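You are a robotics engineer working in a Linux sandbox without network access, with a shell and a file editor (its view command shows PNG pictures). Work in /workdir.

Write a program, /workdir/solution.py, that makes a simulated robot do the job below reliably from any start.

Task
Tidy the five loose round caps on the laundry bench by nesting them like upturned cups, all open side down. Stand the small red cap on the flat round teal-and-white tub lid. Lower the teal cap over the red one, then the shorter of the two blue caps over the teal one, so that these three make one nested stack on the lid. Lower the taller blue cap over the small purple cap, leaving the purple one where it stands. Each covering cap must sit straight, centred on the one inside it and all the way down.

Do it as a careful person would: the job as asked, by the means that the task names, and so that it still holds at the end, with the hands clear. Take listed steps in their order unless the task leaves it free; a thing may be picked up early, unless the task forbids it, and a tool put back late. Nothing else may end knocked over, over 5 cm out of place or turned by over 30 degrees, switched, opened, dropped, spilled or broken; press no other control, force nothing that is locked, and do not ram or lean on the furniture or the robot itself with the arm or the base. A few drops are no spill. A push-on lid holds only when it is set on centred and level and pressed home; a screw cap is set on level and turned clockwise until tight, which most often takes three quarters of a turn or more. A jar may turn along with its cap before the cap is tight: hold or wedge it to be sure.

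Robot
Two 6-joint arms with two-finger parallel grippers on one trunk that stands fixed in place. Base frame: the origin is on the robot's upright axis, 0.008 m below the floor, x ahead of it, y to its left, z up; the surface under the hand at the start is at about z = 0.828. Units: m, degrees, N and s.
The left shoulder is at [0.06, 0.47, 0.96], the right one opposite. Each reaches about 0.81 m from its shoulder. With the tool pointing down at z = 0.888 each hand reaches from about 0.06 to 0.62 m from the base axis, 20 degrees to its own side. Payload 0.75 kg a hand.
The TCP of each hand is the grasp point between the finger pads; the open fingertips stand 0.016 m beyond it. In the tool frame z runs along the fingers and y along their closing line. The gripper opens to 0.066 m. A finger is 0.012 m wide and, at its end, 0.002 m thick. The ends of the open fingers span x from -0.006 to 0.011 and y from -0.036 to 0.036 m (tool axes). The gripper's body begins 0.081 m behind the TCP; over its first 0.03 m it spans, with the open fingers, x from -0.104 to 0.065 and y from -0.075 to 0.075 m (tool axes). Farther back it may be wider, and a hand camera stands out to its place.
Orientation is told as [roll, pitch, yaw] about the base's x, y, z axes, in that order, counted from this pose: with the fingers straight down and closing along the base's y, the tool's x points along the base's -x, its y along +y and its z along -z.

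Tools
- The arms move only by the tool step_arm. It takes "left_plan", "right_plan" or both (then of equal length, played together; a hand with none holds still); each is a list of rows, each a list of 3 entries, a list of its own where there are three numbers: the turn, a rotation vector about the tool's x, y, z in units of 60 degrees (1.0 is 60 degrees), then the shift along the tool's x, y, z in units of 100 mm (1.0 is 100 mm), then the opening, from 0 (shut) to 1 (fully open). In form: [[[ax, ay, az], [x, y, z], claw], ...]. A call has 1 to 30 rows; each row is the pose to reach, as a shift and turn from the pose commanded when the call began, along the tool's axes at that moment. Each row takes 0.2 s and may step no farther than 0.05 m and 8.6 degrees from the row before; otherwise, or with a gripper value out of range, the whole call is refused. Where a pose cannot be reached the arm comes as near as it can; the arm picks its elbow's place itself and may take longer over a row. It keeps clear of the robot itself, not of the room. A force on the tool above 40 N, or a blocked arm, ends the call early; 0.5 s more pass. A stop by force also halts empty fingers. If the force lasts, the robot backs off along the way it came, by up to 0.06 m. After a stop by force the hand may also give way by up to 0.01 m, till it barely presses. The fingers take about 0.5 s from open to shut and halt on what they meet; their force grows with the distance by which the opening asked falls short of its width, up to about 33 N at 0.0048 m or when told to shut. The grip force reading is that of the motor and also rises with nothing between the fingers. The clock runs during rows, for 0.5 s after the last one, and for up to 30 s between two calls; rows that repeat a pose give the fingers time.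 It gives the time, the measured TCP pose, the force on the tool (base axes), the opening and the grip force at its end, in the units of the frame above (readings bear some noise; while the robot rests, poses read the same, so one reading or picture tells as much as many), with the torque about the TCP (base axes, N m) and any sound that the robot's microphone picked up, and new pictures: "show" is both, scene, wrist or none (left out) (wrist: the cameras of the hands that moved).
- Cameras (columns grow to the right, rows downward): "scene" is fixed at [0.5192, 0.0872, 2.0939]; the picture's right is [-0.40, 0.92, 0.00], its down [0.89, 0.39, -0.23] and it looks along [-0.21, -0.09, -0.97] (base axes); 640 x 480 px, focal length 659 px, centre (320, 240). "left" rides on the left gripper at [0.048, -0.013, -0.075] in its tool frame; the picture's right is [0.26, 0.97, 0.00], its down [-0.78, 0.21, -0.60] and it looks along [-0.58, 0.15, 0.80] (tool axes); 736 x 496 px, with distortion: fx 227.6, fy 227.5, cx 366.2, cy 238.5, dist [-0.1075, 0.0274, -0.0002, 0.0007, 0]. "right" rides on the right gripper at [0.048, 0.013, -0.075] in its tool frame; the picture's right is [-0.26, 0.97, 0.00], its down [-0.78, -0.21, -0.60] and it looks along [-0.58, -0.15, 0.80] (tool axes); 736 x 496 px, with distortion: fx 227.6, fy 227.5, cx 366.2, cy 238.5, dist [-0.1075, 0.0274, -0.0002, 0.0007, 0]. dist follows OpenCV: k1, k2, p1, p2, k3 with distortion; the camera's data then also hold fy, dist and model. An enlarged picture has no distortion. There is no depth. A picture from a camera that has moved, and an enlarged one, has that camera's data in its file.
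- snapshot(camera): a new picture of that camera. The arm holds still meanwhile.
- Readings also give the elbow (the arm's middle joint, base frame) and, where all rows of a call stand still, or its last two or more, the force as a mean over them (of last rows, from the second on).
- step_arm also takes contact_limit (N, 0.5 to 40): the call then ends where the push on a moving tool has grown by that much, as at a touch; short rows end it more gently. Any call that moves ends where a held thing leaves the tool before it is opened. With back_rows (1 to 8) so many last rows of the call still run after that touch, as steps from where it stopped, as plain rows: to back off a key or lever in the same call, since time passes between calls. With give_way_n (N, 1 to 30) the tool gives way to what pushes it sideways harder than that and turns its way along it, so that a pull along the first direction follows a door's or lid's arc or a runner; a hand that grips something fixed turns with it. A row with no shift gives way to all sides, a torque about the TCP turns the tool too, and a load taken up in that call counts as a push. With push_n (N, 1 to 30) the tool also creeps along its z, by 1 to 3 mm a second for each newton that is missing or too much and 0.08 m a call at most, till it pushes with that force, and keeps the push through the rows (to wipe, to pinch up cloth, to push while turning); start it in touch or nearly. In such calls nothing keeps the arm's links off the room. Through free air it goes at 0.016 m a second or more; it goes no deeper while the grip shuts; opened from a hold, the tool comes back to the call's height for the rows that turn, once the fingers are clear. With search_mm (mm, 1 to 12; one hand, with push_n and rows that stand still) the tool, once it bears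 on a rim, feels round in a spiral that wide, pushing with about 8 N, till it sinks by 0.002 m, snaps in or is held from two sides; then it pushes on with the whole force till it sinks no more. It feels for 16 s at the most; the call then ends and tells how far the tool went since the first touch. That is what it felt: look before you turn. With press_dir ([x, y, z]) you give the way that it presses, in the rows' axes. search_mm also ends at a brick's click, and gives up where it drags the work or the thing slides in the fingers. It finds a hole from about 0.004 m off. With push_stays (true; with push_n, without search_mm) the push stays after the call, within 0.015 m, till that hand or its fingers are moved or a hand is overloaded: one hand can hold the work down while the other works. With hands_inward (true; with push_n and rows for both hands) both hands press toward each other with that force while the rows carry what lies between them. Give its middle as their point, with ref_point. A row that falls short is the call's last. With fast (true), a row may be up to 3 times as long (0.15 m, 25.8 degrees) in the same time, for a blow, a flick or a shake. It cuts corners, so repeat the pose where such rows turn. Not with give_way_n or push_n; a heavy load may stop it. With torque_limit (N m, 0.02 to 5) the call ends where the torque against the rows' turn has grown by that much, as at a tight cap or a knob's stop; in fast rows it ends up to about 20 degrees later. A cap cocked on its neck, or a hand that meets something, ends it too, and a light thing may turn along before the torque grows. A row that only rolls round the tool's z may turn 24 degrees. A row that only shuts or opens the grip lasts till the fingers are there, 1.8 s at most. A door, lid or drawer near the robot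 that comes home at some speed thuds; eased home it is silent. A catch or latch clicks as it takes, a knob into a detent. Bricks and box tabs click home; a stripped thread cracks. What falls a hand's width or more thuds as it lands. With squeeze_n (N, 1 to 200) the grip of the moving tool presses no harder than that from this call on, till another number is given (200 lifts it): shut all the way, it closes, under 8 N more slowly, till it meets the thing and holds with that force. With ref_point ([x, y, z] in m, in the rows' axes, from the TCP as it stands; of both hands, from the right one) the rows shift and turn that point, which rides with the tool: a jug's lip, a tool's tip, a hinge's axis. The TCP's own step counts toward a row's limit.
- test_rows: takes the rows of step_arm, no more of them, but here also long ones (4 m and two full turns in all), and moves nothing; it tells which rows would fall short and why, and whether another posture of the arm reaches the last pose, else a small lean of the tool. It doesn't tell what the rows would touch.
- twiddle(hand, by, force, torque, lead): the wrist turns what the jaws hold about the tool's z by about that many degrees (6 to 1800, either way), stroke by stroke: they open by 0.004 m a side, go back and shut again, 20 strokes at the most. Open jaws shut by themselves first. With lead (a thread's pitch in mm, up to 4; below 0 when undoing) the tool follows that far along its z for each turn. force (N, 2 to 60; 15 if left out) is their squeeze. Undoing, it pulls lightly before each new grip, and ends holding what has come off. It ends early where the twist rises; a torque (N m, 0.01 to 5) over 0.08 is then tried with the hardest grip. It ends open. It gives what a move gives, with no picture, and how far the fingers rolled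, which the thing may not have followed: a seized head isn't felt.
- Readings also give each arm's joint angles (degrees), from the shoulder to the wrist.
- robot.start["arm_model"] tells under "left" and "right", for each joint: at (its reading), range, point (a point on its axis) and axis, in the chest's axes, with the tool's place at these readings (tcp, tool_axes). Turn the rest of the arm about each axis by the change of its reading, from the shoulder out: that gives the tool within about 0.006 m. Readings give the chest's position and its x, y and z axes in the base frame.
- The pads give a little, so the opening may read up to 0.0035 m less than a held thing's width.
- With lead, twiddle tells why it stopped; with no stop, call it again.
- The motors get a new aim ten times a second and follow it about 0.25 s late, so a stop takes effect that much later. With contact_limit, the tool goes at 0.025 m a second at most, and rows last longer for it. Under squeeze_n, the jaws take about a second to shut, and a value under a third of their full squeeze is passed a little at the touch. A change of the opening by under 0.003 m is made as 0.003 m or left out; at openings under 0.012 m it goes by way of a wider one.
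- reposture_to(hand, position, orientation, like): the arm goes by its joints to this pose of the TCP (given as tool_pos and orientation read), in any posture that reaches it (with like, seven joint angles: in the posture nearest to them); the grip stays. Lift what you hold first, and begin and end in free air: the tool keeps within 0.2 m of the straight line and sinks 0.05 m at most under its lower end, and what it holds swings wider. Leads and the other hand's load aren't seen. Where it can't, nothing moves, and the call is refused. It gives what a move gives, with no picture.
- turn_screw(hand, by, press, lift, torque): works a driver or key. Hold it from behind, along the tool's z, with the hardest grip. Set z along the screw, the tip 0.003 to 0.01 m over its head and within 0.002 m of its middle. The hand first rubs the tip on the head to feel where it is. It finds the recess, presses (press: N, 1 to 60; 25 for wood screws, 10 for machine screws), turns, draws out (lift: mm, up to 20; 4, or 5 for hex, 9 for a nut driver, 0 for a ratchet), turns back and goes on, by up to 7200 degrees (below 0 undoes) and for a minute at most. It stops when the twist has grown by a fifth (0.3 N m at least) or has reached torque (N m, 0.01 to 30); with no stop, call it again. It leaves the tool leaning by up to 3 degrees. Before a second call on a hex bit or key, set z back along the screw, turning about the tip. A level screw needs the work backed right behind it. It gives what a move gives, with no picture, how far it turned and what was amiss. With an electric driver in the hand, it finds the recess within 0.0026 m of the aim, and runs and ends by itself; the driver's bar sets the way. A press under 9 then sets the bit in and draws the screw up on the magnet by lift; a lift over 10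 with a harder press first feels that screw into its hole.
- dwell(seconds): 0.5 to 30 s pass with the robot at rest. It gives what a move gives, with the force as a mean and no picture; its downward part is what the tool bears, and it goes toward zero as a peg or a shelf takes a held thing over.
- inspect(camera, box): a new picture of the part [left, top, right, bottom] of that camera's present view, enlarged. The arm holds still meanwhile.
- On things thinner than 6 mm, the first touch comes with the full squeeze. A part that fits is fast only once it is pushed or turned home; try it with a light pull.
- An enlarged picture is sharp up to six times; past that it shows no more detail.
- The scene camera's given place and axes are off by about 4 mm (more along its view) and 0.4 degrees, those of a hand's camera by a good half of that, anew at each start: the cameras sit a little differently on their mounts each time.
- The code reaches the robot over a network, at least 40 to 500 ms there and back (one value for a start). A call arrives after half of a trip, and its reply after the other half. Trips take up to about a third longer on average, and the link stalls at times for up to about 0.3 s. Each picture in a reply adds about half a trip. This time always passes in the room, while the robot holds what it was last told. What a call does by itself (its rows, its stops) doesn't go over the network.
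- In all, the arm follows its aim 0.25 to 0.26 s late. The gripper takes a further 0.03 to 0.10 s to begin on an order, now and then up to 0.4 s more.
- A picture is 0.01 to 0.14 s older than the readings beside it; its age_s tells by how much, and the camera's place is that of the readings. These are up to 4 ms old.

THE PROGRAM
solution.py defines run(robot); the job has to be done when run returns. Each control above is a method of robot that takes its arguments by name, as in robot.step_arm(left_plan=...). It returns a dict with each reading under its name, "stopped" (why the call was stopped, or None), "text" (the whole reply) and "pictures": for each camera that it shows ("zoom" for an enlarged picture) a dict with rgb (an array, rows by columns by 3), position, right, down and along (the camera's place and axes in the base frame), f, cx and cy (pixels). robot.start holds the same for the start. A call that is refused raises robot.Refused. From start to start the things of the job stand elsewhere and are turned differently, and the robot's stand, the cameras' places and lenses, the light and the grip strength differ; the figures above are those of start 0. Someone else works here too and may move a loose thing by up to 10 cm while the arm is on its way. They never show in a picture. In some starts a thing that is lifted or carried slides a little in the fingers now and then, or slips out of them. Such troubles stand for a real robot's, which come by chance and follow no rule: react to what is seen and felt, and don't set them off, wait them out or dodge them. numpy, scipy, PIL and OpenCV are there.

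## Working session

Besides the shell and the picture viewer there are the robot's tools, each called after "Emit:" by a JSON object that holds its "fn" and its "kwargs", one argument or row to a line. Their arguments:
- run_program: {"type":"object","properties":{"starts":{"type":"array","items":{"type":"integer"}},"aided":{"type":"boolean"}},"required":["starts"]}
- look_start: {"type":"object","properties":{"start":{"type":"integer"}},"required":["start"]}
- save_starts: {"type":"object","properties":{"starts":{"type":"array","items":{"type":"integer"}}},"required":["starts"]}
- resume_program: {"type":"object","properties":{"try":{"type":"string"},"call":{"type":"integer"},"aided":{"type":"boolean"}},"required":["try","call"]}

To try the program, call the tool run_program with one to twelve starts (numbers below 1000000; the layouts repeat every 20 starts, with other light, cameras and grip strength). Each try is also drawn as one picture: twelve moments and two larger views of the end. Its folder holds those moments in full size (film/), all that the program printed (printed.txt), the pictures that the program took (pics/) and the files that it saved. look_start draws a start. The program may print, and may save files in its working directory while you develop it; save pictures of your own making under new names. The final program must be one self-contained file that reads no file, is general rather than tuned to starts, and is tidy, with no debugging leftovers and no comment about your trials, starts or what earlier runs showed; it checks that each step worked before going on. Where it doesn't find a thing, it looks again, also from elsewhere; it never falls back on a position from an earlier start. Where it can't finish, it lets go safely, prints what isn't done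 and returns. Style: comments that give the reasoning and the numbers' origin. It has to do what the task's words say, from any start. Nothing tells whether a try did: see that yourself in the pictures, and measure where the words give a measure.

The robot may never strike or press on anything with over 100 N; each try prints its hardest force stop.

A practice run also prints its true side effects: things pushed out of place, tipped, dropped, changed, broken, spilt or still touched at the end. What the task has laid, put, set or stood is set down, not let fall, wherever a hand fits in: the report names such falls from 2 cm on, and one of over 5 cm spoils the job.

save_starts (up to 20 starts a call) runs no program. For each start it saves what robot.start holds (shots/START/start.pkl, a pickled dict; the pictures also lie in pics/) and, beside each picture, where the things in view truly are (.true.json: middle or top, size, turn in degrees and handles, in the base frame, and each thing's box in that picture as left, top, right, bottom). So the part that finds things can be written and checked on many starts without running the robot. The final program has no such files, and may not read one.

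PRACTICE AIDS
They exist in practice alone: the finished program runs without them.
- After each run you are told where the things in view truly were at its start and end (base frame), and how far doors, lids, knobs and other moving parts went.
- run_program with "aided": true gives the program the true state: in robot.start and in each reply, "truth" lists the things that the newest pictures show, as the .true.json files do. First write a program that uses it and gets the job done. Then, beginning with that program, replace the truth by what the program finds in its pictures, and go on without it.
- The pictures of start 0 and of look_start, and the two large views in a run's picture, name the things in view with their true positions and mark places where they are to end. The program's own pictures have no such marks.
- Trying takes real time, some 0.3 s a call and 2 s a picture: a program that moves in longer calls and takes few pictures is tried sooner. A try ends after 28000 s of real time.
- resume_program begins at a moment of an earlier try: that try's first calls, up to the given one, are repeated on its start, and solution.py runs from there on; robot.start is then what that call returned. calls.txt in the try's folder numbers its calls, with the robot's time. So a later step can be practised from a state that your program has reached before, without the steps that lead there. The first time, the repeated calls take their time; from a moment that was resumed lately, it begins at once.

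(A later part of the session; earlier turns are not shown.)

```bash
cd /workdir && sed -n 900,1400p dev/main.py
```

```text
            if not self.outermost(name):
                self.seek(name)

    def check_unmoved(self, arm):
        """Colour where the survey saw none, beside a known thing, may be that thing moved."""
        now = self.overview()
        known = [body(name, self.pose(name)) for name in self.at]
        if self.held:
            known.append(body(self.held, self.held_pose(arm)) - arm.shift)
        bare = np.ones(now.hue.shape, np.uint8)
        for points in known:
            cv2.fillPoly(bare, [np.int32(now.pixels(now.rays(now.hull(points))[0]))], 0)
        aside = cv2.distanceTransform(bare, cv2.DIST_L2, 3) * now.rays(BENCH_MIDDLE)[1] / now.f
        new = np.any([now.tint(c) - self.scene.tint(c) > 0.5 for c in COLOURS], axis=0)
        new &= (aside > 5 * MM) & (aside < 0.1) & (self.heeded == 0)
        if cv2.erode(np.uint8(new), np.ones((5, 5))).any():  # 8 mm, half the lid's ring
            self.heeded |= cv2.dilate(np.uint8(new), np.ones((5, 5)))
            raise Trouble("something on the bench has been moved")

    # ---- the hand camera

    def held_pose(self, arm):
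        return Pose(arm.tool.axes @ self.hold.axes, placed(self.hold.foot, arm.tool))

    def note_hold(self, arm, pose):
        self.hold = Pose(arm.tool.axes.T @ pose.axes, (pose.foot - arm.tool.foot) @ arm.tool.axes)

    def align(self, arm, name, pose):
        """Correct the arm's bend and shift, so that a thing seen at this pose fits the map."""
        undo, tool = turn_onto(pose.axes[:, 2], self.pose(name).axes[:, 2]), arm.tool
        arm.bend = arm.reading.axes.T @ undo @ tool.axes
        arm.shift = tool.foot + undo @ (pose.foot - tool.foot) - self.at[name]
        arm.aligned_at = arm.joints
        for other in self.arms:  # most of the shift is the scene camera's, and so is shared
            if other.aligned_at is None:
                other.shift = arm.shift

    def locate(self, arm, view, name, fresh, screens, upon=()):
        """The pose, as read, of a thing that should be where the map has it, and its share.

        fresh: the hand has come some way, so the thing is sought, not merely tracked.
        upon: bodies that stand on it and hide parts of it, counted from its foot.
        """
        axes, expected = self.pose(name, arm.shift)

        def best_of(feet, spread, reaches):
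            return best_fit(fit_thing(view, name, Pose(axes, foot), *spread, reaches,
                                      screens + [points + foot for points in upon]) for foot in feet)

        if not fresh:
            return best_of([expected], TRACKED, NARROW)
        spread, rises = (ALIGNED, [0]) if arm.aligned else (UNALIGNED, [0, 12, -12, 24])
        tip = (axes[:, 2] - UP) * SHAPES[name].height / 2  # colour finds the middle
        feet = [match(view, SHAPES[name], expected + tip + UP * rise * MM, 35 * MM, screens)[0] - tip
                for rise in rises]
        pose, share = best_of([expected, *feet], spread, WIDE)
        if share < SEEN:  # from close by, perspective can mislead the colour match
            return best_of(expected + rings([(12, 0), (24, 0)])[::8], spread, WIDE)
        return pose, share

    def seek(self, name):
        """Look for a thing that the scene camera misses with the hands' cameras."""
        colour = SHAPES[name].parts[0].colour
        alike = [self.at[other] for other in self.seen if colour in other and name != "lid"]
        lookouts = [np.r_[BENCH_MIDDLE[0], y, self.bench] for y in (0.15, -0.15)]
        for spot in [*self.likely_feet(name, 1, alike), *lookouts]:
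            arm = min(self.arms, key=lambda arm: flat(spot - arm.shoulder))
            # With the fingers straight down, the camera looks 36 degrees outward.
            outward = (spot - arm.shoulder) * [1, 1, 0]
            place = arm.shoulder + outward * np.clip(flat(outward) - 0.04, 0.3, 0.52) / flat(outward)
            place[2] = self.bench + 0.14
            arm.settle(Pose(arm.leaning(spot, 0), place), FAST, 5 * MM)
            spot, screens = spot + arm.shift, arm.finger_screens()
            foot, contrast = match(arm.look(spot, 0.2), SHAPES[name], spot, 0.2, screens,
                                   [other + arm.shift for other in alike])
            share = 0
            if contrast > 0.1:
                view = arm.look(body(name, Pose(LEVEL, foot)), 25 * MM)
                pose, share = fit_any_way(view, name, Pose(LEVEL, foot), screens)
            self.withdraw(arm)
            if share > SEEN:
                break
        else:
            return
        foot = pose.foot - arm.shift
        if name == "lid":
            self.note_lid(np.r_[foot[:2], self.bench])
            return
        self.note(name, Pose(pose.axes if self.tilted(arm, LEVEL, pose) else LEVEL, foot))
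        self.seen.add(name)
        self.by_hand.add(name)
        if not self.fallen(name) and hollow(view, name, pose):
            self.upturned.add(name)

    @staticmethod
    def tilted(arm, axes, pose):
        """Whether a pose as seen is tilted against these axes by more than the arm may be."""
        return pose.axes[:, 2] @ axes[:, 2] < np.cos((6 if arm.aligned else 10) * DEG)

    def watch_cap(self, arm, cap, fresh=False):
        """Look at the cap that is to be picked up."""
        view = arm.look(body(cap, self.pose(cap, arm.shift)), (25 if fresh else 8) * MM)
        screens = arm.finger_screens()
        pose, share = self.locate(arm, view, cap, fresh, screens)
        if fresh and share < SURE and not lies(pose):
            pose, share = best_fit([(pose, share), fit_any_way(view, cap, pose, screens)])
        if share < SEEN:
            raise Trouble(f"the {cap} cap is not where it was")
        if fresh and (cap in self.by_hand or self.tilted(arm, self.pose(cap).axes, pose)):
            self.note(cap, Pose(pose.axes, pose.foot - arm.shift))
            self.by_hand.add(cap)
        self.align(arm, cap, pose)

    def watch_held(self, arm, view=None):
        """Measure anew how the cap sits in the fingers, as it may have slid or swung."""
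        view = view or arm.look(body(self.held, self.held_pose(arm)), 15 * MM)
        last, jaws, pinch = self.held_pose(arm), arm.tool.axes[:, 1], placed(PINCH, arm.tool)
        starts = [Pose(swung @ last.axes, pinch + swung @ (last.foot - pinch) - UP * slid * MM)
                  for swung in (turn(jaws * angle * DEG) for angle in (0, 15, -15))
                  for slid in (0, 7, 14)]
        pose, share = best_fit(fit_held(view, self.held, start, jaws, reaches) for start, reaches
                               in [(last, NARROW)] + [(start, WIDE) for start in starts])
        if share < SEEN or not self.grips(arm, self.held):
            raise Trouble(f"the {self.held} cap is not seen between the fingers")
        self.note_hold(arm, pose)

    def watch_base(self, arm, base, fresh=False):
        """Look at the held cap and what it is to go on; gives the seat for its foot, as read."""
        below = "lid" if self.on_lid(self.at[base]) else base
        offset = self.at[base] - self.at[below]
        wanted = [body(name, self.pose(name, arm.shift)) for name in (base, below)]
        view = arm.look(np.vstack([*wanted, body(self.held, self.held_pose(arm))]),
                        (25 if fresh else 8) * MM)
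        self.watch_held(arm, view)
        screens = arm.finger_screens() + [body(self.held, self.held_pose(arm))]
        upon = [body(base, Pose(LEVEL, offset))] if base != below else []
        pose, share = self.locate(arm, view, below, fresh, screens, upon)
        if upon and share > SEEN:
            pose, offset, share = fit_stack(view, base, pose, offset, screens)
        if share > SEEN:
            self.at[base] = self.at[below] + offset
            self.align(arm, below, pose)
        elif fresh or below == "lid":  # else it has just gone out of sight under its cover
            raise Trouble(f"the {base} one is not where it was")
        return self.seat(base).foot + arm.shift

    # ---- planning

    @staticmethod
    def grasp(arm, cap, pose, lean, swing, rise=0.0):
        """The tool's pose for taking a cap at this pose, or so far above that.

        Lean and swing count from the cap's own axis.  The pads take a cap just under its
        rounded top edge, the tips clear of the bench.
        """
        axes = pose.axes @ arm.leaning(pose.foot, lean, swing)
        pinch = placed(UP * (SHAPES[cap].height * 0.7 - MM), pose)
        between_jaws = UP - axes[:, 1] * axes[2, 1]
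        return Pose(axes, pinch + between_jaws * rise - axes @ PINCH)

    def best_swing(self, arm, cap, pose, lean):
        """The merit of the best swing for the hand round a cap at this pose, and that swing.

        The merit is 1 with the arm at ease, room for the open hand and no needless swing.
        """
        beneath = [name for name, foot in self.at.items()
                   if flat(foot - pose.foot) < SHAPES[name].radius - 5 * MM]
        costs = {swing: np.sqrt(abs(swing)) / 60 for swing in SWINGS}
        if lies(pose):  # only one swing keeps the jaws level
            costs = {heading_of(pose.axes[:, 2]) - arm.bearing(pose.foot) + 180 * (lean < 0): 0}
        best = (0.0, 0)
        for swing, cost in costs.items():
            if best[0] >= 1 - cost:
                break
            axes, place = self.grasp(arm, cap, pose, lean, swing)
            points = placed(hand(OPEN), Pose(axes, place))
            room = self.room(points, [cap, *beneath])
            if min(room, points[:, 2].min() - self.bench) > 2 * MM:
                ease = min(arm.ease(Pose(axes, place + arm.shift + UP * rise))
                           for rise in (0, 80 * MM))
                best = max(best, (min(ease, 0.85 + 0.15 * room / CLEAR) - cost, swing))
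        return best

    def plan(self, cap, goals):
        """The first of these poses that the cap can be taken to, with the arm and lean for it.

        They have to suit both ends of the way, as the cap keeps its lean in the hand.  A way
        that was tried before counts for less, so that a mishap is not repeated.
        """
        start = self.pose(cap)
        at_start = lru_cache(None)(lambda arm, lean: self.best_swing(arm, cap, start, lean)[0])
        best, best_worth = None, -np.inf
        for goal in goals:
            for lean, arm in product(SIDE_LEANS if lies(start) else LEANS, self.arms):
                cost = abs(abs(lean) - 32) / 400 + 0.04 * self.tried[cap, arm, lean]
                if best_worth < 1 - cost and at_start(arm, lean) > WORKABLE:
                    merit = min(at_start(arm, lean), self.best_swing(arm, cap, goal, lean)[0])
                    if merit > WORKABLE and merit - cost > best_worth:
                        best, best_worth = Plan(goal, arm, lean), merit - cost
            if best:
                break
        return best

    def free_spots(self, cap, near):
        """Places on bare wood with room for a hand round the cap, the nearest first."""
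        grid = np.mgrid[-6:7, -6:7].reshape(2, -1).T * 40 * MM
        patch = rings([(radius, 0) for radius in (15, 30, 45)])
        for step in sorted(grid, key=flat):
            foot = np.r_[near[:2] + step, self.bench]
            wood = self.scene.sample(self.scene.tint("wood"), self.scene.rays(patch + foot)[0][None])
            if (wood > 0).mean() > 0.95 and self.room(patch + foot, [cap]) > 5 * MM:
                yield foot

    def rests(self, cap, near):
        """Poses on free spots that get a cap on its way, the best first.

        One grasp gives a quarter turn at most: from open side up to lying, or from lying to
        standing.  A cap that lies awkwardly for that is first laid where it can be done.
        """
        spots = list(self.free_spots(cap, near))
        if cap not in self.upturned:
            yield from (Pose(LEVEL, spot) for spot in spots)
        if self.fallen(cap):
            for spot, heading in product(spots, range(0, 360, 30)):
                if any(self.best_swing(arm, cap, on_side(cap, spot, heading), 52)[0] > 0.95
                       for arm in self.arms):
                    yield on_side(cap, spot, heading + 180 * (cap in self.upturned))

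    # ---- handling

    @staticmethod
    def grips(arm, cap):
        """Whether the fingers are shut on this cap; the pads give by up to 3.5 mm."""
        return arm.claw == 0 and -6 * MM < arm.opening - 2 * SHAPES[cap].radius < 4 * MM

    def pick(self, arm, cap, lean):
        """Come down round the cap, correcting at each stop: the widest leaves 4 mm a side."""
        self.tried[cap, arm, lean] += 1

        def aim(rise_mm):
            return self.grasp(arm, cap, self.pose(cap, arm.shift), lean, swing, rise_mm * MM)

        swing = self.best_swing(arm, cap, self.pose(cap), lean)[1]
        axes, place = aim(65)
        arm.move(Pose(axes, np.r_[place[:2], self.bench + arm.shift[2] + FREE_AIR]), FAST)
        for rise, pace, within in ((65, FAST / 2, 3 * MM), (40, SLOW, 1.5 * MM)):
            arm.settle(aim(rise), pace, within)
            self.check_unmoved(arm)
            self.watch_cap(arm, cap, fresh=True)
            if cap in self.askew:
                merit, swing = self.best_swing(arm, cap, self.pose(cap), lean)
                if merit < WORKABLE - 0.15:
                    raise Trouble(f"the {cap} cap leans out of this hand's reach")
        for rise in (30, 12, 0):
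            arm.settle(aim(rise), within=MM)
            self.watch_cap(arm, cap)
        if np.linalg.norm(aim(0).foot - arm.tool.foot) > 2.5 * MM:
            arm.settle(aim(0))
        arm.grip(0.0)
        if not self.grips(arm, cap):
            raise Trouble(f"the fingers did not shut on the {cap} cap")
        self.held = cap
        self.note_hold(arm, self.pose(cap, arm.shift))

    def held_swing(self, arm, goal):
        """The merit of bringing the held cap to this pose, and the swing for it."""
        axis = self.hold.axes[:, 2]
        return self.best_swing(arm, self.held, goal, np.arctan2(-axis[0], -axis[2]) / DEG)

    def aim_held(self, arm, foot, swing, tilt=LEVEL):
        """The tool's pose that has the held cap upright, or so tilted, with its rim at foot."""
        axes = self.hold.axes.T
        axes = tilt @ turn(UP * (arm.bearing(foot) + swing + 90 - heading_of(axes[:, 1])) * DEG) @ axes
        return Pose(axes, foot - axes @ self.hold.foot)

    def carry(self, arm, goal, swing, tilt=LEVEL):
        """Lift the held cap no higher than the things on its way ask for, and take it there."""
        for _ in range(3):
            load = np.vstack([hand(arm.opening), body(self.held, self.hold)[::4], self.hold.foot])
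            start = arm.tool
            axes, place = self.aim_held(arm, goal + arm.shift, swing, tilt)
            above, twist = np.r_[start.foot[:2], place[2]], turn_vector(axes @ start.axes.T)
            swept = np.vstack([load @ (turn(twist * part) @ start.axes).T + (place - above) * part
                               for part in np.linspace(0, 1, 20)]) + above - arm.shift
            rise = max(0.0, self.bench + CLEAR / 2 - swept[:, 2].min())
            while self.room(swept + UP * rise, [self.held]) < CLEAR - 2 * MM:
                rise += 2 * MM
            rise += 30 * MM * self.fallen(self.held)  # righting it swings the hand widely
            if above[2] + rise < start.foot[2] + 3 * MM:
                break
            arm.settle(Pose(start.axes, above + UP * rise), 2 * SLOW, within=1.5 * MM)
            self.watch_held(arm)
        arm.settle(Pose(axes, place + UP * rise), FAST / 2, within=1.5 * MM)

    def lower(self, arm, base, swing):
        """Lower the held cap round its base in stages, centring it anew after each."""
        top = 0.0 if base == "lid" else SHAPES[base].height
        seat, goal, landings = self.watch_base(arm, base, fresh=True), np.inf, 0
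        # Six stages are usual; a stickier arm is allowed more of the 2 mm of play by and by.
        for allowed in MM * np.linspace(0.8, 1.5, 18):
            error = self.held_pose(arm).foot - seat
            height, centred = error[2], flat(error) < allowed
            # Heights are seen to about 1 mm and the arm stops as much astray.  A cap that
            # stops somewhat higher twice stands on a seat whose height was misjudged.
            landed = goal == 0 and height < (2.5 if landings < 2 else 7.5) * MM
            if landed and flat(error) < allowed + 0.5 * MM:
                return
            if self.held_swing(arm, self.seat(base))[0] < WORKABLE - 0.2:
                raise Trouble(f"the {self.held} cap has swung too far in the fingers")
            stuck = height > goal + 4 * MM and height > top / 2
            if stuck or height > top + 8 * MM or (height > top + MM and not centred):
                goal = top + 4.5 * MM  # line up just over the opening
            elif height > 7.5 * MM or not centred:
                goal = max(height - 11 * MM, 4.5 * MM)
            else:
                goal = 0
            if goal:
                arm.settle(self.aim_held(arm, seat + UP * goal, swing))
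            else:  # touching up a cap that has landed would only rub it about
                arm.move(self.aim_held(arm, seat - UP * 0.3 * MM, swing), SLOW / 2)
                landings += 1
            seat = self.watch_base(arm, base)
        raise Trouble(f"the {self.held} cap does not go down")

    def place(self, arm, base):
        """Take the held cap low over the bench, rise beside its base and seat it there."""
        goal = self.at[base]
        swing = self.held_swing(arm, self.seat(base))[1]
        back = (self.held_pose(arm).foot - arm.shift - goal)[:2]
        beside = (SHAPES["lid" if self.on_lid(goal) else base].radius
                  + SHAPES[self.held].radius + CLEAR)
        if flat(back) > beside:
            self.carry(arm, np.r_[goal[:2] + back * beside / flat(back), self.bench + CLEAR], swing)
            self.check_unmoved(arm)
        # From a little beyond the base, the camera sees more of it under the held cap.
        outward = (goal - arm.shoulder) * [1, 1, 0]
        beyond = goal + outward * 6 * MM / flat(outward)
        self.carry(arm, beyond + UP * (SHAPES[base].height + CLEAR), swing)
        self.lower(arm, base, swing)
        self.let_go(arm)

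    def set_aside(self, arm, rests):
        """Put the held cap down at the first of these poses that the hand can get at."""
        for rest in rests:
            merit, swing = self.held_swing(arm, rest)
            if merit > WORKABLE - 0.1:  # the arm's bend was less well known when planning
                self.carry(arm, rest.foot + UP * CLEAR, swing, rest.axes)
                self.watch_held(arm)
                arm.touch_down(self.aim_held(arm, rest.foot + arm.shift, swing, rest.axes))
                self.laid = {}
                if lies(rest):
                    self.laid[self.held] = rest.axes[:, 2] * (-1 if self.held in self.upturned else 1)
                self.let_go(arm)
                return
        raise Trouble(f"there is no free spot for the {self.held} cap")

    def put_down(self, arm):
        """Get rid of the held cap after a mishap: on a free spot, or else where it is."""
        try:
            self.scene = self.overview()
            self.set_aside(arm, self.rests(self.held, self.at[self.held]))
        except (Trouble, self.robot.Refused):
            if self.held and self.grips(arm, self.held):
                lowest = body(self.held, self.held_pose(arm))[:, 2].min() - arm.shift[2]
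                arm.touch_down(Pose(arm.tool.axes, arm.tool.foot - UP * (lowest - self.bench)))

    def let_go(self, arm):
        if self.held:
            self.note(self.held, Pose(LEVEL, self.held_pose(arm).foot - arm.shift))
        self.held = None
        arm.grip(1.0)

    def withdraw(self, arm):
        """Empty the hand, raise it straight off whatever it stands round, and park it."""
        if self.held and self.grips(arm, self.held):
            self.put_down(arm)
        if arm.claw < 1:
            self.let_go(arm)
        if arm.parked:
            return
        free = self.bench + arm.shift[2] + FREE_AIR
        try:
            for rise, pace in ((30 * MM, SLOW), (np.inf, FAST / 2)):
                rise = min(rise, free - arm.tool.foot[2])
                if rise > 0:
                    arm.move(Pose(arm.tool.axes, arm.tool.foot + UP * rise), pace)
            arm.move(Pose(TOOL_DOWN @ arm.bend, arm.home), FAST)
        except Trouble:  # parking takes its own way, which may dip by 50 mm
            rises = np.linspace(0, free + 60 * MM - arm.tool.foot[2], 20)
            arm.step([[[0, 0, 0], (UP @ arm.tool.axes * rise / 0.1).tolist(), 1] for rise in rises])
        arm.park()

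    # ---- the whole

    def advance(self):
        """Make the one move that the first open step calls for."""
        cap, base = self.undone()[0]
        for name in (cap, base):
            if not self.outermost(name):
                raise Trouble(f"the {name} one is not in sight")
        ready = {name for name in (cap, base) if name in self.seen and not self.fallen(name)}
        plan = self.plan(cap, [self.seat(base)]) if ready == {cap, base} else None
        if plan:
            self.pick(plan.arm, cap, plan.lean)
            self.place(plan.arm, base)
            return
        # One of the two is covered or has fallen over, or no one hand spans the way.
        cap = self.outermost(cap if base in ready else base)
        plan = self.plan(cap, self.rests(cap, self.at[base]))
        if not plan:
            raise Trouble(f"no hand can get at the {cap} cap")
        self.pick(plan.arm, cap, plan.lean)
        self.set_aside(plan.arm, [plan.goal])

    def work(self):
        for rounds_left in reversed(range(ROUNDS)):
            try:
                for arm in self.arms:
                    self.withdraw(arm)
                    if not arm.calibrated:
                        arm.find_camera()
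                self.survey()
                if not self.undone() or not rounds_left:
                    return
                self.advance()
            except (Trouble, self.robot.Refused) as trouble:
                print("Looking again:", trouble)


def run(robot):
    job = Job(robot)
    job.work()
    for cap, base in job.undone():
        print(f"Not done: the {cap} cap is not seated on the {base} one.")
```

```bash
cd /workdir && head -c 7000 runs/015_start7/dbg.txt; echo; cat dev/tail.py; cat dev/hooks.py; cat dev/mk.py
```

```text
MOUNT [-1.   0.8 -0.9]
MOUNT [ 0.4  0.5 -2.9]
     fit 0 thing lid z2 d [ 0.3 -0.3  2.7] tilt [-0.  0.] q 0.76 
     fit 1 thing red z3 d [ 0.4  0.8 -0. ] tilt [ 0. -0.] q 0.85 
     fit 2 thing teal z4 d [0.8 0.  0. ] tilt [-0.  0.] q 0.83 
     fit 3 thing purple z5 d [ 0.4  0.1 -0. ] tilt [0. 0.] q 0.81 
     fit 4 thing short blue z6 d [0.7 0.2 0. ] tilt [-0. -0.] q 0.90 
     fit 5 thing tall blue z6 d [0.2 0.1 0. ] tilt [-0.  0.] q 0.46 
     fit 6 thing tall blue z6 d [ 0.2 -0.1  0. ] tilt [-0.  0.] q 0.45 
     fit 7 thing tall blue z6 d [-0.7 -2.1 -0. ] tilt [57.3 -1.6] q 0.19 
     fit 8 thing tall blue z6 d [ 3.4 -0.9  0. ] tilt [48.3 30.9] q 0.22 
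     fit 9 thing tall blue z6 d [ 2.9  1.6 -0. ] tilt [27.8 50.1] q 0.18 
     fit 10 thing tall blue z6 d [-4.3  3.3 -0. ] tilt [11.7 56.1] q 0.19 
     fit 11 thing tall blue z6 d [-0.1 -0.9  0. ] tilt [-32.9  46.8] q 0.19 
     fit 12 thing tall blue z6 d [ 0.2 -3.  -0. ] tilt [-50.6  26.6] q 0.22 
     fit 13 thing short blue z7 d [-0.6  0.9 -0. ] tilt [-0.  0.] q 0.39 
     fit 14 thing short blue z7 d [-0.6  0.9 -0. ] tilt [-0.  0.] q 0.38 
     fit 15 thing short blue z7 d [ 5.3  5.8 -0. ] tilt [54.3 -5.9] q 0.20 
     fit 16 thing short blue z7 d [ 9.4  3.9 -0. ] tilt [36.9 34.8] q 0.38 
     fit 17 thing short blue z7 d [ 6.6 12.6 -0. ] tilt [22.4 37.2] q 0.57 
     fit 18 thing short blue z7 d [ 6.2 -2.  -0. ] tilt [-1.8 57.3] q 0.27 
     fit 19 thing short blue z7 d [ 2.8  0.8 -0. ] tilt [-38.6  41.7] q 0.25 
     fit 20 thing short blue z7 d [-1.2 -4.5  0. ] tilt [-47.3  29.6] q 0.28 
     fit 21 thing tall blue z7 d [0.2 0.9 0. ] tilt [-0. -0.] q 0.87 
SURVEY c13 li[441.9, 82.1, 822.7] pu[347.3, -32.8, 822.7] re[336.3, 187.3, 822.7] sh[480.6, -86.4, 822.7] ta[373.5, -152.0, 822.7] te[433.4, 252.4, 822.7]   off [149.0, 116.9, 342.1, 122.1]
PLAN red ('left', 20) [441.9  82.1 832.3] [0. 0. 1.]
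     fit 22 thing red z8 d [ -5.7 -12.3   0.5] tilt [4.6 1.2] q 0.71 
     fit 23 thing red z8 d [-0.7 -1.1  0.5] tilt [4.6 1.2] q 0.72 
     fit 24 thing red z8 d [  5.   -7.3 -11.5] tilt [4.5 1.2] q 0.71 
     fit 25 thing red z8 d [-6.9  6.9 12.4] tilt [4.6 1.2] q 0.71 
     fit 26 thing red z8 d [ 13.  -12.8 -23.5] tilt [4.5 1.2] q 0.71 
     fit 27 thing red z8 d [-1.2 -0.3 -0.2] tilt [5.3 0.8] q 0.77 
  watch c17 t22 red shift [  2.6 -11.1  -0.1] bend [-4.  -3.1  1.5] pinch [-1.7 10.6 84.3] [334. 182. 837.] 0
     fit 28 thing red z9 d [-0.8  1.2  0.2] tilt [ 0.3 -0.2] q 0.80 
  watch c20 t27 red shift [  2.1 -10.1   0.1] bend [-4.1 -3.5  1.5] pinch [-0.3 -1.  57.2] [334. 182. 837.] 0
     fit 29 thing red z10 d [-0.8  0.7  0.9] tilt [-0. -0.] q 0.84 
  watch c26 t34 red shift [ 1.3 -9.5  1. ] bend [-4.  -3.5  1.5] pinch [ 1.1 -0.4 46.9] [334. 182. 837.] 0
     fit 30 thing red z11 d [-1.2  1.7  0.6] tilt [-0.  0.] q 0.87 
  watch c32 t43 red shift [ 0.2 -7.7  1.6] bend [-4.  -3.5  1.5] pinch [-0.  -1.8 29.3] [334. 182. 837.] 0
     fit 31 thing red z12 d [-0.7  0.8  0.5] tilt [-0.  0.] q 0.83 
  watch c34 t45 red shift [-0.6 -6.9  2.1] bend [-4.  -3.4  1.5] pinch [ 0.8 -0.8 18.7] [334. 182. 837.] 0
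  GRIP c35 (0.0,) 0.0352 [ 44.   12.3 120.1   8.9  31.6  -8.1]
     fit 32 held red z13 d [1.  0.1 0.3] tilt [-5.6  3.8] q 0.90 
     fit 33 held red z14 d [-0.3  0.   0.3] tilt [ 0.8 -0.2] q 0.88 
     fit 34 held red z15 d [-0.  0.  0.] tilt [ 1.2 -0.5] q 0.87 
     fit 35 held red z16 d [ 0.2 -0.8 -1. ] tilt [-0.4  2.5] q 0.75 
     fit 36 thing lid z16 d [-0.4 -2.1  0. ] tilt [-2.9  2.4] q 0.99 
  watch c53 t72 lid shift [-3.  -7.3  2.6] bend [-3.7  0.3  1.2] err [ 5.8 -2.5  7.4] hold [ 6.7 -0.1 21.7] [-11.1   0.4] op 35.2 [447.  74. 854.] 7 [440.  77. 828.] 0
     fit 37 held red z17 d [0.1 0.4 0.1] tilt [ 0.1 -0.8] q 0.78 
     fit 38 thing lid z17 d [-1.1 -0.6  0.4] tilt [ 0. -0.] q 0.29 
  TROUBLE c59 in watch_base the lid one is not where it was
  TROUBLE c59 in lower the lid one is not where it was
     fit 39 held red z18 d [-0.1  0.1  0.1] tilt [ 0.2 -1.1] q 0.85 
     fit 40 held red z19 d [-0.   0.1 -0. ] tilt [ 0.4 -0.6] q 0.89 
  GRIP c73 (1.0,) 0.0643 [ 40.8   9.9 123.9  10.   32.8  -8.5]
     fit 41 thing lid z20 d [ 0.1  0.2 -0.2] tilt [-0. -0.] q 0.79 
     fit 42 thing red z21 d [-0.1  0.2 -0. ] tilt [ 0. -0.] q 0.86 
     fit 43 thing teal z22 d [0.8 0.  0. ] tilt [-0.  0.] q 0.82 
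     fit 44 thing purple z23 d [ 0.4  0.1 -0. ] tilt [0. 0.] q 0.82 
     fit 45 thing short blue z24 d [0.7 0.2 0. ] tilt [-0. -0.] q 0.90 
     fit 46 thing tall blue z24 d [0.3 0.1 0. ] tilt [-0.  0.] q 0.47 
     fit 47 thing tall blue z24 d [ 0.1 -0.2  0. ] tilt [-0.  0.] q 0.44 
     fit 48 thing tall blue z24 d [-0.8 -2.6 -0. ] tilt [57.3 -0.5] q 0.20 
     fit 49 thing tall blue z24 d [ 3.3 -0.9  0. ] tilt [48.4 30.6] q 0.23 
     fit 50 thing tall blue z24 d [ 1.6  2.3 -0. ] tilt [30.  48.8] q 0.19 
     fit 51 thing tall blue z24 d [-4.8  3.5 -0. ] tilt [11.  56.2] q 0.18 
     fit 52 thing tall blue z24 d [-0.  -0.8  0. ] tilt [-33.2  46.6] q 0.19 
     fit 53 thing tall blue z24 d [ 0.2 -3.  -0. ] tilt [-50.6  26.5] q 0.22 
     fit 54 thing short blue z25 d [-0.6  0.9 -0. ] tilt [-0.  0.] q 0.39 
     fit 55 thing short blue z25 d [-0.6  0.9 -0. ] tilt [-0.  0.] q 0.38 
     fit 56 thing short blue z25 d [5.4 5.  0. ] tilt [ 54.2 -10.9] q 0.18 
     fit 57 thing short blue z25 d [ 9.6  3.8 -0. ] tilt [36.7 35. ] q 0.38 
     fit 58 thing short blue z25 d [ 6.6 12.6 -0. ] tilt [22.4 37.2] q 0.57 
     fit 59 thing short blue z25 d [ 6.1 -2.  -0. ] tilt [-1.6 57.3] q 0.27 
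     fit 60 thing short blue z25 d [ 2.9  0.9 -0. ] tilt [-38.8  41.6] q 0.26 
     fit 61 thing short blue z25 d [-1.3 -4.7 -0. ] tilt [-47.3  29.7] q 0.29 
     fit 62 thing tall blue z25 d [0.2 0.9 0. ] tilt [-0. -0.] q 0.88 
SURVEY c84 li[438.5, 83.2, 822.7] pu[347.3, -32.8, 822.7] re[336.6, 225.5, 822.7] sh[480.6, -86.4, 822.7] ta[373.5, -152.0, 822.7] te[433.4, 252.4, 822.7]   off [175.1, 100.5, 342.1, 122.1]
PLAN red ('left', 16) [438.5  83.2 832.3] [0. 0. 1.]
     fit 63 thing red z26 d [ 1.3 -0.8 -0.2] tilt [-1.3  1.6] q 0.66 
     fit 64 thing red z26 d [ 1.8  0.1 -0.2] tilt [-1.2  1.7] q 0.65 
     fit 65 thing red z26 d [ 0.8 -0.8 -2.7] tilt [ 1.7 -1.1] q 0.69 
     fit 66 thing red z26 d [ 5.1 -0.8 -3.5] tilt [ 1.8 -1.2] q 0.70 
     fit 67 thing red z26 d [ 2.9  3.  -3.5] tilt [ 1.7 -1.1] q 0.69 
     fit 68 thing red z26 d [-1.2  2.6 -4.3] tilt [ 1.8 -0.7] q 0.78 
  watch c88 t122 red shift [ 1.9 -9.9 -1. ] bend [-4.4 -1.5  1.5] pinch [-5.   3.1 86.5] [335. 220. 837.] 0
     fit 69 thing red z27 d [-0.9  0.9  0.1] tilt [-0.3 -0.4] q 0.65 
     fit 70 thing red z27 d [0.1 0.4 0.1] tilt [-0.3 -0.4] q 0.65 
     fit 71 thing red z27 d [-0.2  0.5  1.3] tilt [-0.5 -0.5] q 0.74 
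  watch c92 t128 red shift [ 0.2 -9.2  0.3] bend [-3.8 -1.5  1.3] pinch [ 1.9 -1.  56.4] [335. 220. 837.] 0
     fit 72 thing red z28 d [-0.4  0.3  0.1] tilt [-0. -0.] q 0.84 
  watch c94 t130 red shift [-0.2 -8.9  0.4] bend [-3.8 -1.5  1.3] pinch [ 


# ======== DEV TAIL
import pickle, os, time
_LOG=[];_N={'zoom':0,'call':0,'t':0,'F':(0,)};_TR={}
_SZ={(0.036,0.028):'red',(0.112,0.01):'lid',(0.05,0.036):'teal',(0.058,0.04):'short blue',(0.057,0.052):'tall blue',(0.04,0.024):'purple'}
np.set_printoptions(linewidth=200,suppress=True,precision=1)
_F=None
def _p(*a):
    print(*a,file=_F,flush=True)
class _Spy:
    def __init__(s,r): s.r=r;s.start=r.start;s.Refused=r.Refused;s.n=0
    def __getattr__(s,k):
        def f(**kw):
            rep=getattr(s.r,k)(**kw);s.n+=1;_N['call']=s.n
            if 't' in rep:_N['t']=rep['t']
            for sd in ('left','right'):
                if sd+'_force' in rep:_N['F']=max(_N['F'],(round(float(np.linalg.norm(rep[sd+'_force']))),s.n,rep[sd+'_joint angles'][3]))
            for c,p in rep.get('pictures',{}).items():
                if c=='zoom': p['idx']=_N['zoom'];_N['zoom']+=1
            for t in rep.get('truth') or []:
                if t['name']=='lid':
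                    n=_SZ.get((t['size'][0],t['size'][2]));_TR[n]=t
            if rep.get('stopped') or 'sound' in rep.get('text','').lower(): _p('  !!',s.n,k,rep['stopped'],[l for l in rep['text'].split('\n') if 'ound' in l])
            return rep
        return f
_vi=View.__init__
def _vinit(s,picture,camera=None):
    _vi(s,picture,camera);s.meta={k:v for k,v in picture.items() if k!='rgb'}
View.__init__=_vinit
def _wrapfit(fn,kind):
    def f(view,*a):
        r=fn(view,*a);_LOG.append((kind,view.meta,(view.axes,view.position),[tuple(x) if isinstance(x,Pose) else x for x in a],[tuple(x) if isinstance(x,Pose) else x for x in r],dict(_TR),_N.get('ctx')))
        _p('     fit',len(_LOG)-1,kind,a[0],'z%d'%view.meta['idx'],'d',(r[0].foot-a[1].foot)*1e3,'tilt',r[0].axes[:2,2]/DEG,'q %.2f'%r[-1],r[1]*1e3 if kind=='stack' else '')
        return r
    return f
fit_thing=_wrapfit(fit_thing,'thing');fit_stack=_wrapfit(fit_stack,'stack');fit_held=_wrapfit(fit_held,'held')
def _after(cls,name,fn):
    o=getattr(cls,name)
    def f(s,*a,**k):
        old=_N.get('ctx');_N['ctx']=name
        try:r=o(s,*a,**k)
        except Trouble as e:
            _p('  TROUBLE c%d in'%_N['call'],name,e);raise
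        finally:_N['ctx']=old
        fn(s,r,*a,**k);return r
    setattr(cls,name,f)
def _tr(n): return (np.array(_TR[n]['centre'])*1e3,_TR[n]['tilt']) if n in _TR else ''
def _w(s,r,arm,name,*a,**k):
    _p('  watch c%d t%.0f'%(_N['call'],_N['t']),name,'shift',arm.shift*1e3,'bend',turn_vector(arm.bend)/DEG,*(('err',(s.held_pose(arm).foot-r)*1e3,'hold',s.hold.foot*1e3,s.hold.axes[:2,2]/DEG,'op %.1f'%(arm.opening*1e3),*_tr(s.held)) if s.held else ('pinch',(placed(PINCH,arm.tool)-s.at[name]-arm.shift)@s.pose(name).axes*1e3,*(('ASKEW',s.askew[name][:,2]/DEG) if name in s.askew else ()))),*_tr(name))
_after(Job,'watch_cap',_w);_after(Job,'watch_base',_w)
for _k in ('watch_held','check_unmoved','lower','pick','set_aside'):_after(Job,_k,lambda *a:0)
_after(Job,'seek',lambda s,r,n:_p('  SEEK c%d'%_N['call'],n,n in s.seen,s.at.get(n,0)*1e3,s.askew.get(n,LEVEL)[:,2]/DEG,*_tr(n)))
_after(Job,'survey',lambda s,r,*a,**k:_p('SURVEY c%d'%_N['call'],' '.join('%s%s'%(n[:2],(s.at[n]*1e3).round(1).tolist()) for n in sorted(s.seen)),s.upturned or '',{n:a[:,2].round(2).tolist() for n,a in s.askew.items()} or '','off',[round(flat(s.at[c]-s.at[b])*1e3,1) for c,b in STEPS if c in s.at and b in s.at]))
_after(Job,'plan',lambda s,r,*a:_p('PLAN',a[0],r and (r.arm.side,r.lean),r and r.goal.foot*1e3,r and r.goal.axes[:,2]))
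_after(Arm,'grip',lambda s,r,*a:_p('  GRIP c%d'%_N['call'],a,s.opening,s.joints))
_after(Arm,'find_camera',lambda s,r:_p('MOUNT',(s.lens.position-s.mount.foot)*1e3))
_run=run
def run(robot):
    global _F
    _F=open('dbg.txt','w');_LOG.clear();_N['zoom']=0;t=time.process_time()
    try:_run(_Spy(robot))
    finally:
        pickle.dump(_LOG,open('fits.pkl','wb'));_F.close()
        L=open('dbg.txt').read().split('\n');print([l[l.index('off'):] for l in L if l.startswith('SURVEY')][-1:],'plans',sum(l.startswith('PLAN') for l in L),'zooms',_N['zoom'],'cpu',round(time.process_time()-t),'F',_N['F'])


# ======== DEV HOOKS: staged mishaps
_run2=run
def run(robot):
    global ROUNDS
    key=round(robot.start['left_tool_pos'][0]+3*robot.start['right_tool_pos'][1]+7*robot.start['pictures']['scene']['position'][0],4)
    sc=_SCEN[key];print('STAGED',sc)
    saved=dict(Job.__dict__);savedA=dict(Arm.__dict__);st={'n':0}
    if sc[0]=='blind':      # the scene misses a thing in the first k surveys
        _,name,k=sc;oc,ol,os_=Job.survey_caps,Job.survey_lid,Job.survey
        def sv(s): st['n']+=1;return os_(s)
        def caps(s,names):
            old=s.at.get(name);oc(s,names)
            if name in names and st['n']<=k:
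                s.seen.discard(name)
                if old is None:s.at.pop(name,None)
                else:s.at[name]=old
        def lid(s):
            if not(name=='lid' and st['n']<=k):ol(s)
        Job.survey,Job.survey_caps,Job.survey_lid=sv,caps,lid
    if sc[0]=='drop':       # the fingers open at this share of the k-th carry of that cap
        _,name,k,share=sc;oc=Job.carry
        def carry(s,arm,goal,*swing):
            if s.held==name: st['n']+=1
            if s.held==name and st['n']==k:
                os_=Arm.settle
                def settle(a,pose,pace=SLOW,within=.6*MM):
                    if pace==FAST/2:
                        Arm.settle=os_
                        os_(a,Pose(pose.axes,a.tool.foot+(pose.foot-a.tool.foot)*share),pace,within)
                        a.step([[[0,0,0],[0,0,0],1.0]]*4);a.step([[[0,0,0],[0,0,0],0.0]]*4)
                    return os_(a,pose,pace,within)
                Arm.settle=settle
            return oc(s,arm,goal,*swing)
        Job.carry=carry
        ou=Job.undone
        if name=='tall blue': Job.undone=lambda s:[x for x in ou(s) if x[0]==name]
        else: Job.undone=lambda s:[x for x in ou(s) if STEPS.index(x)<=[c for c,_ in STEPS].index(name)]
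        ROUNDS=12
    if sc[0]=='flip':       # a standing cap is first taken for upturned, so it gets turned over and back
        name=sc[1];os_=Job.survey;ou=Job.undone;ROUNDS=9
        def sv(s):
            os_(s);st['n']+=1
            if st['n']==1:s.upturned.add(name)
        Job.survey=sv;Job.undone=lambda s:[x for x in ou(s) if x[0]==name]
    if sc[0]=='stale':      # the map has a thing elsewhere when that cap is gone for
        _,cap,name,d=sc;op=Job.pick
        def pick(s,arm,c,lean):
            if c==cap and not st['n']:
                st['n']=1
                if name=='lid': s.note_lid(s.at[name]+np.array(d)*MM)
                else: s.at[name]=s.at[name]+np.array(d)*MM
            return op(s,arm,c,lean)
        Job.pick=pick
    try:_run2(robot)
    finally:
        for c,sv_ in ((Job,saved),(Arm,savedA)):
            for k,v in sv_.items():
                if not k.startswith('__'):setattr(c,k,v)
import pickle,sys
S=eval(sys.argv[1]);D={}
for n,sc in S.items():
    s=pickle.load(open(f'/workdir/shots/{n}/start.pkl','rb'))
    D[float(round(s['left_tool_pos'][0]+3*s['right_tool_pos'][1]+7*s['pictures']['scene']['position'][0],4))]=sc
assert len(D)==len(S)
open('/workdir/solution.py','w').write(open('/workdir/dev/main.py').read()+open('/workdir/dev/tail.py').read()+'\n_SCEN=%r\n'%D+open('/workdir/dev/hooks.py').read())
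```

```bash
cd /workdir && cat dev/rp.py && python dev/rp.py 015_start7 22 27 28 31 && cat runs/015_start7/printed.txt | head -20; grep -n "STAGED" runs/015_start7/printed.txt
```

```text
import sys,pickle,glob,os,cv2,numpy as np
sys.path.insert(0,'/workdir/dev')
import main as M
from main import *
np.set_printoptions(linewidth=200,suppress=True,precision=2)
def zfiles(run): return sorted(glob.glob(f'{run}/pics/*_zoom.png'),key=lambda f:int(os.path.basename(f).split('_')[0]))
def load(run):
    L=pickle.load(open(f'{run}/fits.pkl','rb'));return L,zfiles(run)
def view(l,Z):
    p=dict(l[1]);p['rgb']=cv2.imread(Z[p['idx']])[:,:,::-1].copy();v=View(p,Pose(*l[2]));v.bgr=p['rgb'][:,:,::-1].copy();return v
def draw(v,im,pts,col):
    h=v.hull(pts)
    if len(h): cv2.polylines(im,[np.int32(np.round(v.pixels(v.rays(h)[0])*16))],True,col,1,cv2.LINE_AA,4)
def drawthing(v,im,name,pose,col):
    for p in SHAPES[name].parts: draw(v,im,placed(p.points,Pose(*pose)),col)
def sheet(ims,out,cols=3,w=620):
    o=[]
    for im in ims:
        h=int(w*.68);s=min(w/im.shape[1],h/im.shape[0]);im=cv2.resize(im,None,fx=s,fy=s,interpolation=cv2.INTER_AREA);c=np.zeros((h,w,3),np.uint8);c[:im.shape[0],:im.shape[1]]=im[:h,:w];o.append(c)
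    while len(o)%cols:o.append(o[0]*0)
    cv2.imwrite(out,np.vstack([np.hstack(o[i:i+cols]) for i in range(0,len(o),cols)]))
def show(run,ids,out='pics/a.png',cols=3,w=620,raw=False):
    L,Z=load(run);ims=[]
    for i in ids:
        l=L[i];v=view(l,Z);im=v.bgr.copy();a=l[3]
        if not raw:
            n='lid' if l[0]=='stack' else a[0]
            drawthing(v,im,n,a[1],(0,0,255));drawthing(v,im,n,l[4][0],(0,255,255))
            if l[0]=='stack':
                b=Pose(*l[4][0]);drawthing(v,im,a[0],Pose(b.axes,placed(l[4][1],b)),(0,255,255))
            for s in (a[5] if len(a)>5 else []): draw(v,im,s,(255,0,255))
        cv2.putText(im,'%d %s %.2f'%(i,a[0],l[4][-1]),(3,20),0,0.7,(0,255,0),2);ims.append(im)
    sheet(ims,out,cols,w)
if __name__=='__main__':
    raw='raw' in sys.argv
    ids=[int(x) for x in sys.argv[2:] if x!='raw']
    show(glob.glob('runs/'+sys.argv[1]+'*')[0],ids,cols=2 if len(ids)<=4 else 3,w=736 if len(ids)<=4 else 620,raw=raw)
def edgeim(v,name,pose,sc,reach,gain=1.0):
    im=np.uint8(np.clip((v.bgr/255.)**0.65*255*gain,0,255));ps=SHAPES[name].parts
    E,t=visible_edges(v,ps,[pose]*len(ps),sc,reach);m=misses(v,E,[pose]*len(ps));k=0
    for p in ps:
        h=v.hull(placed(p.points,pose));o=v.outline(h)[0]
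        for x in v.pixels(v.rays(o[::3])[0]):cv2.circle(im,tuple(np.int32(x*16)),8,(255,255,255),-1,cv2.LINE_AA,4)
    for i,pts,nr,fd in E:
        for x in v.pixels(fd):
            cv2.circle(im,tuple(np.int32(x*16)),20,(0,255,0) if abs(m[k])<.4*MM else (0,0,255),-1,cv2.LINE_AA,4);k+=1
    return im
STAGED ('drop', 'teal', 2, 0.5)
Looking again: the lid one is not where it was
Looking again: the teal cap is not seen between the fingers
['off [0.9, 1.3, 174.4, 122.1]'] plans 6 zooms 104 cpu 34 F (32, 334, 54.2)
1:STAGED ('drop', 'teal', 2, 0.5)
```

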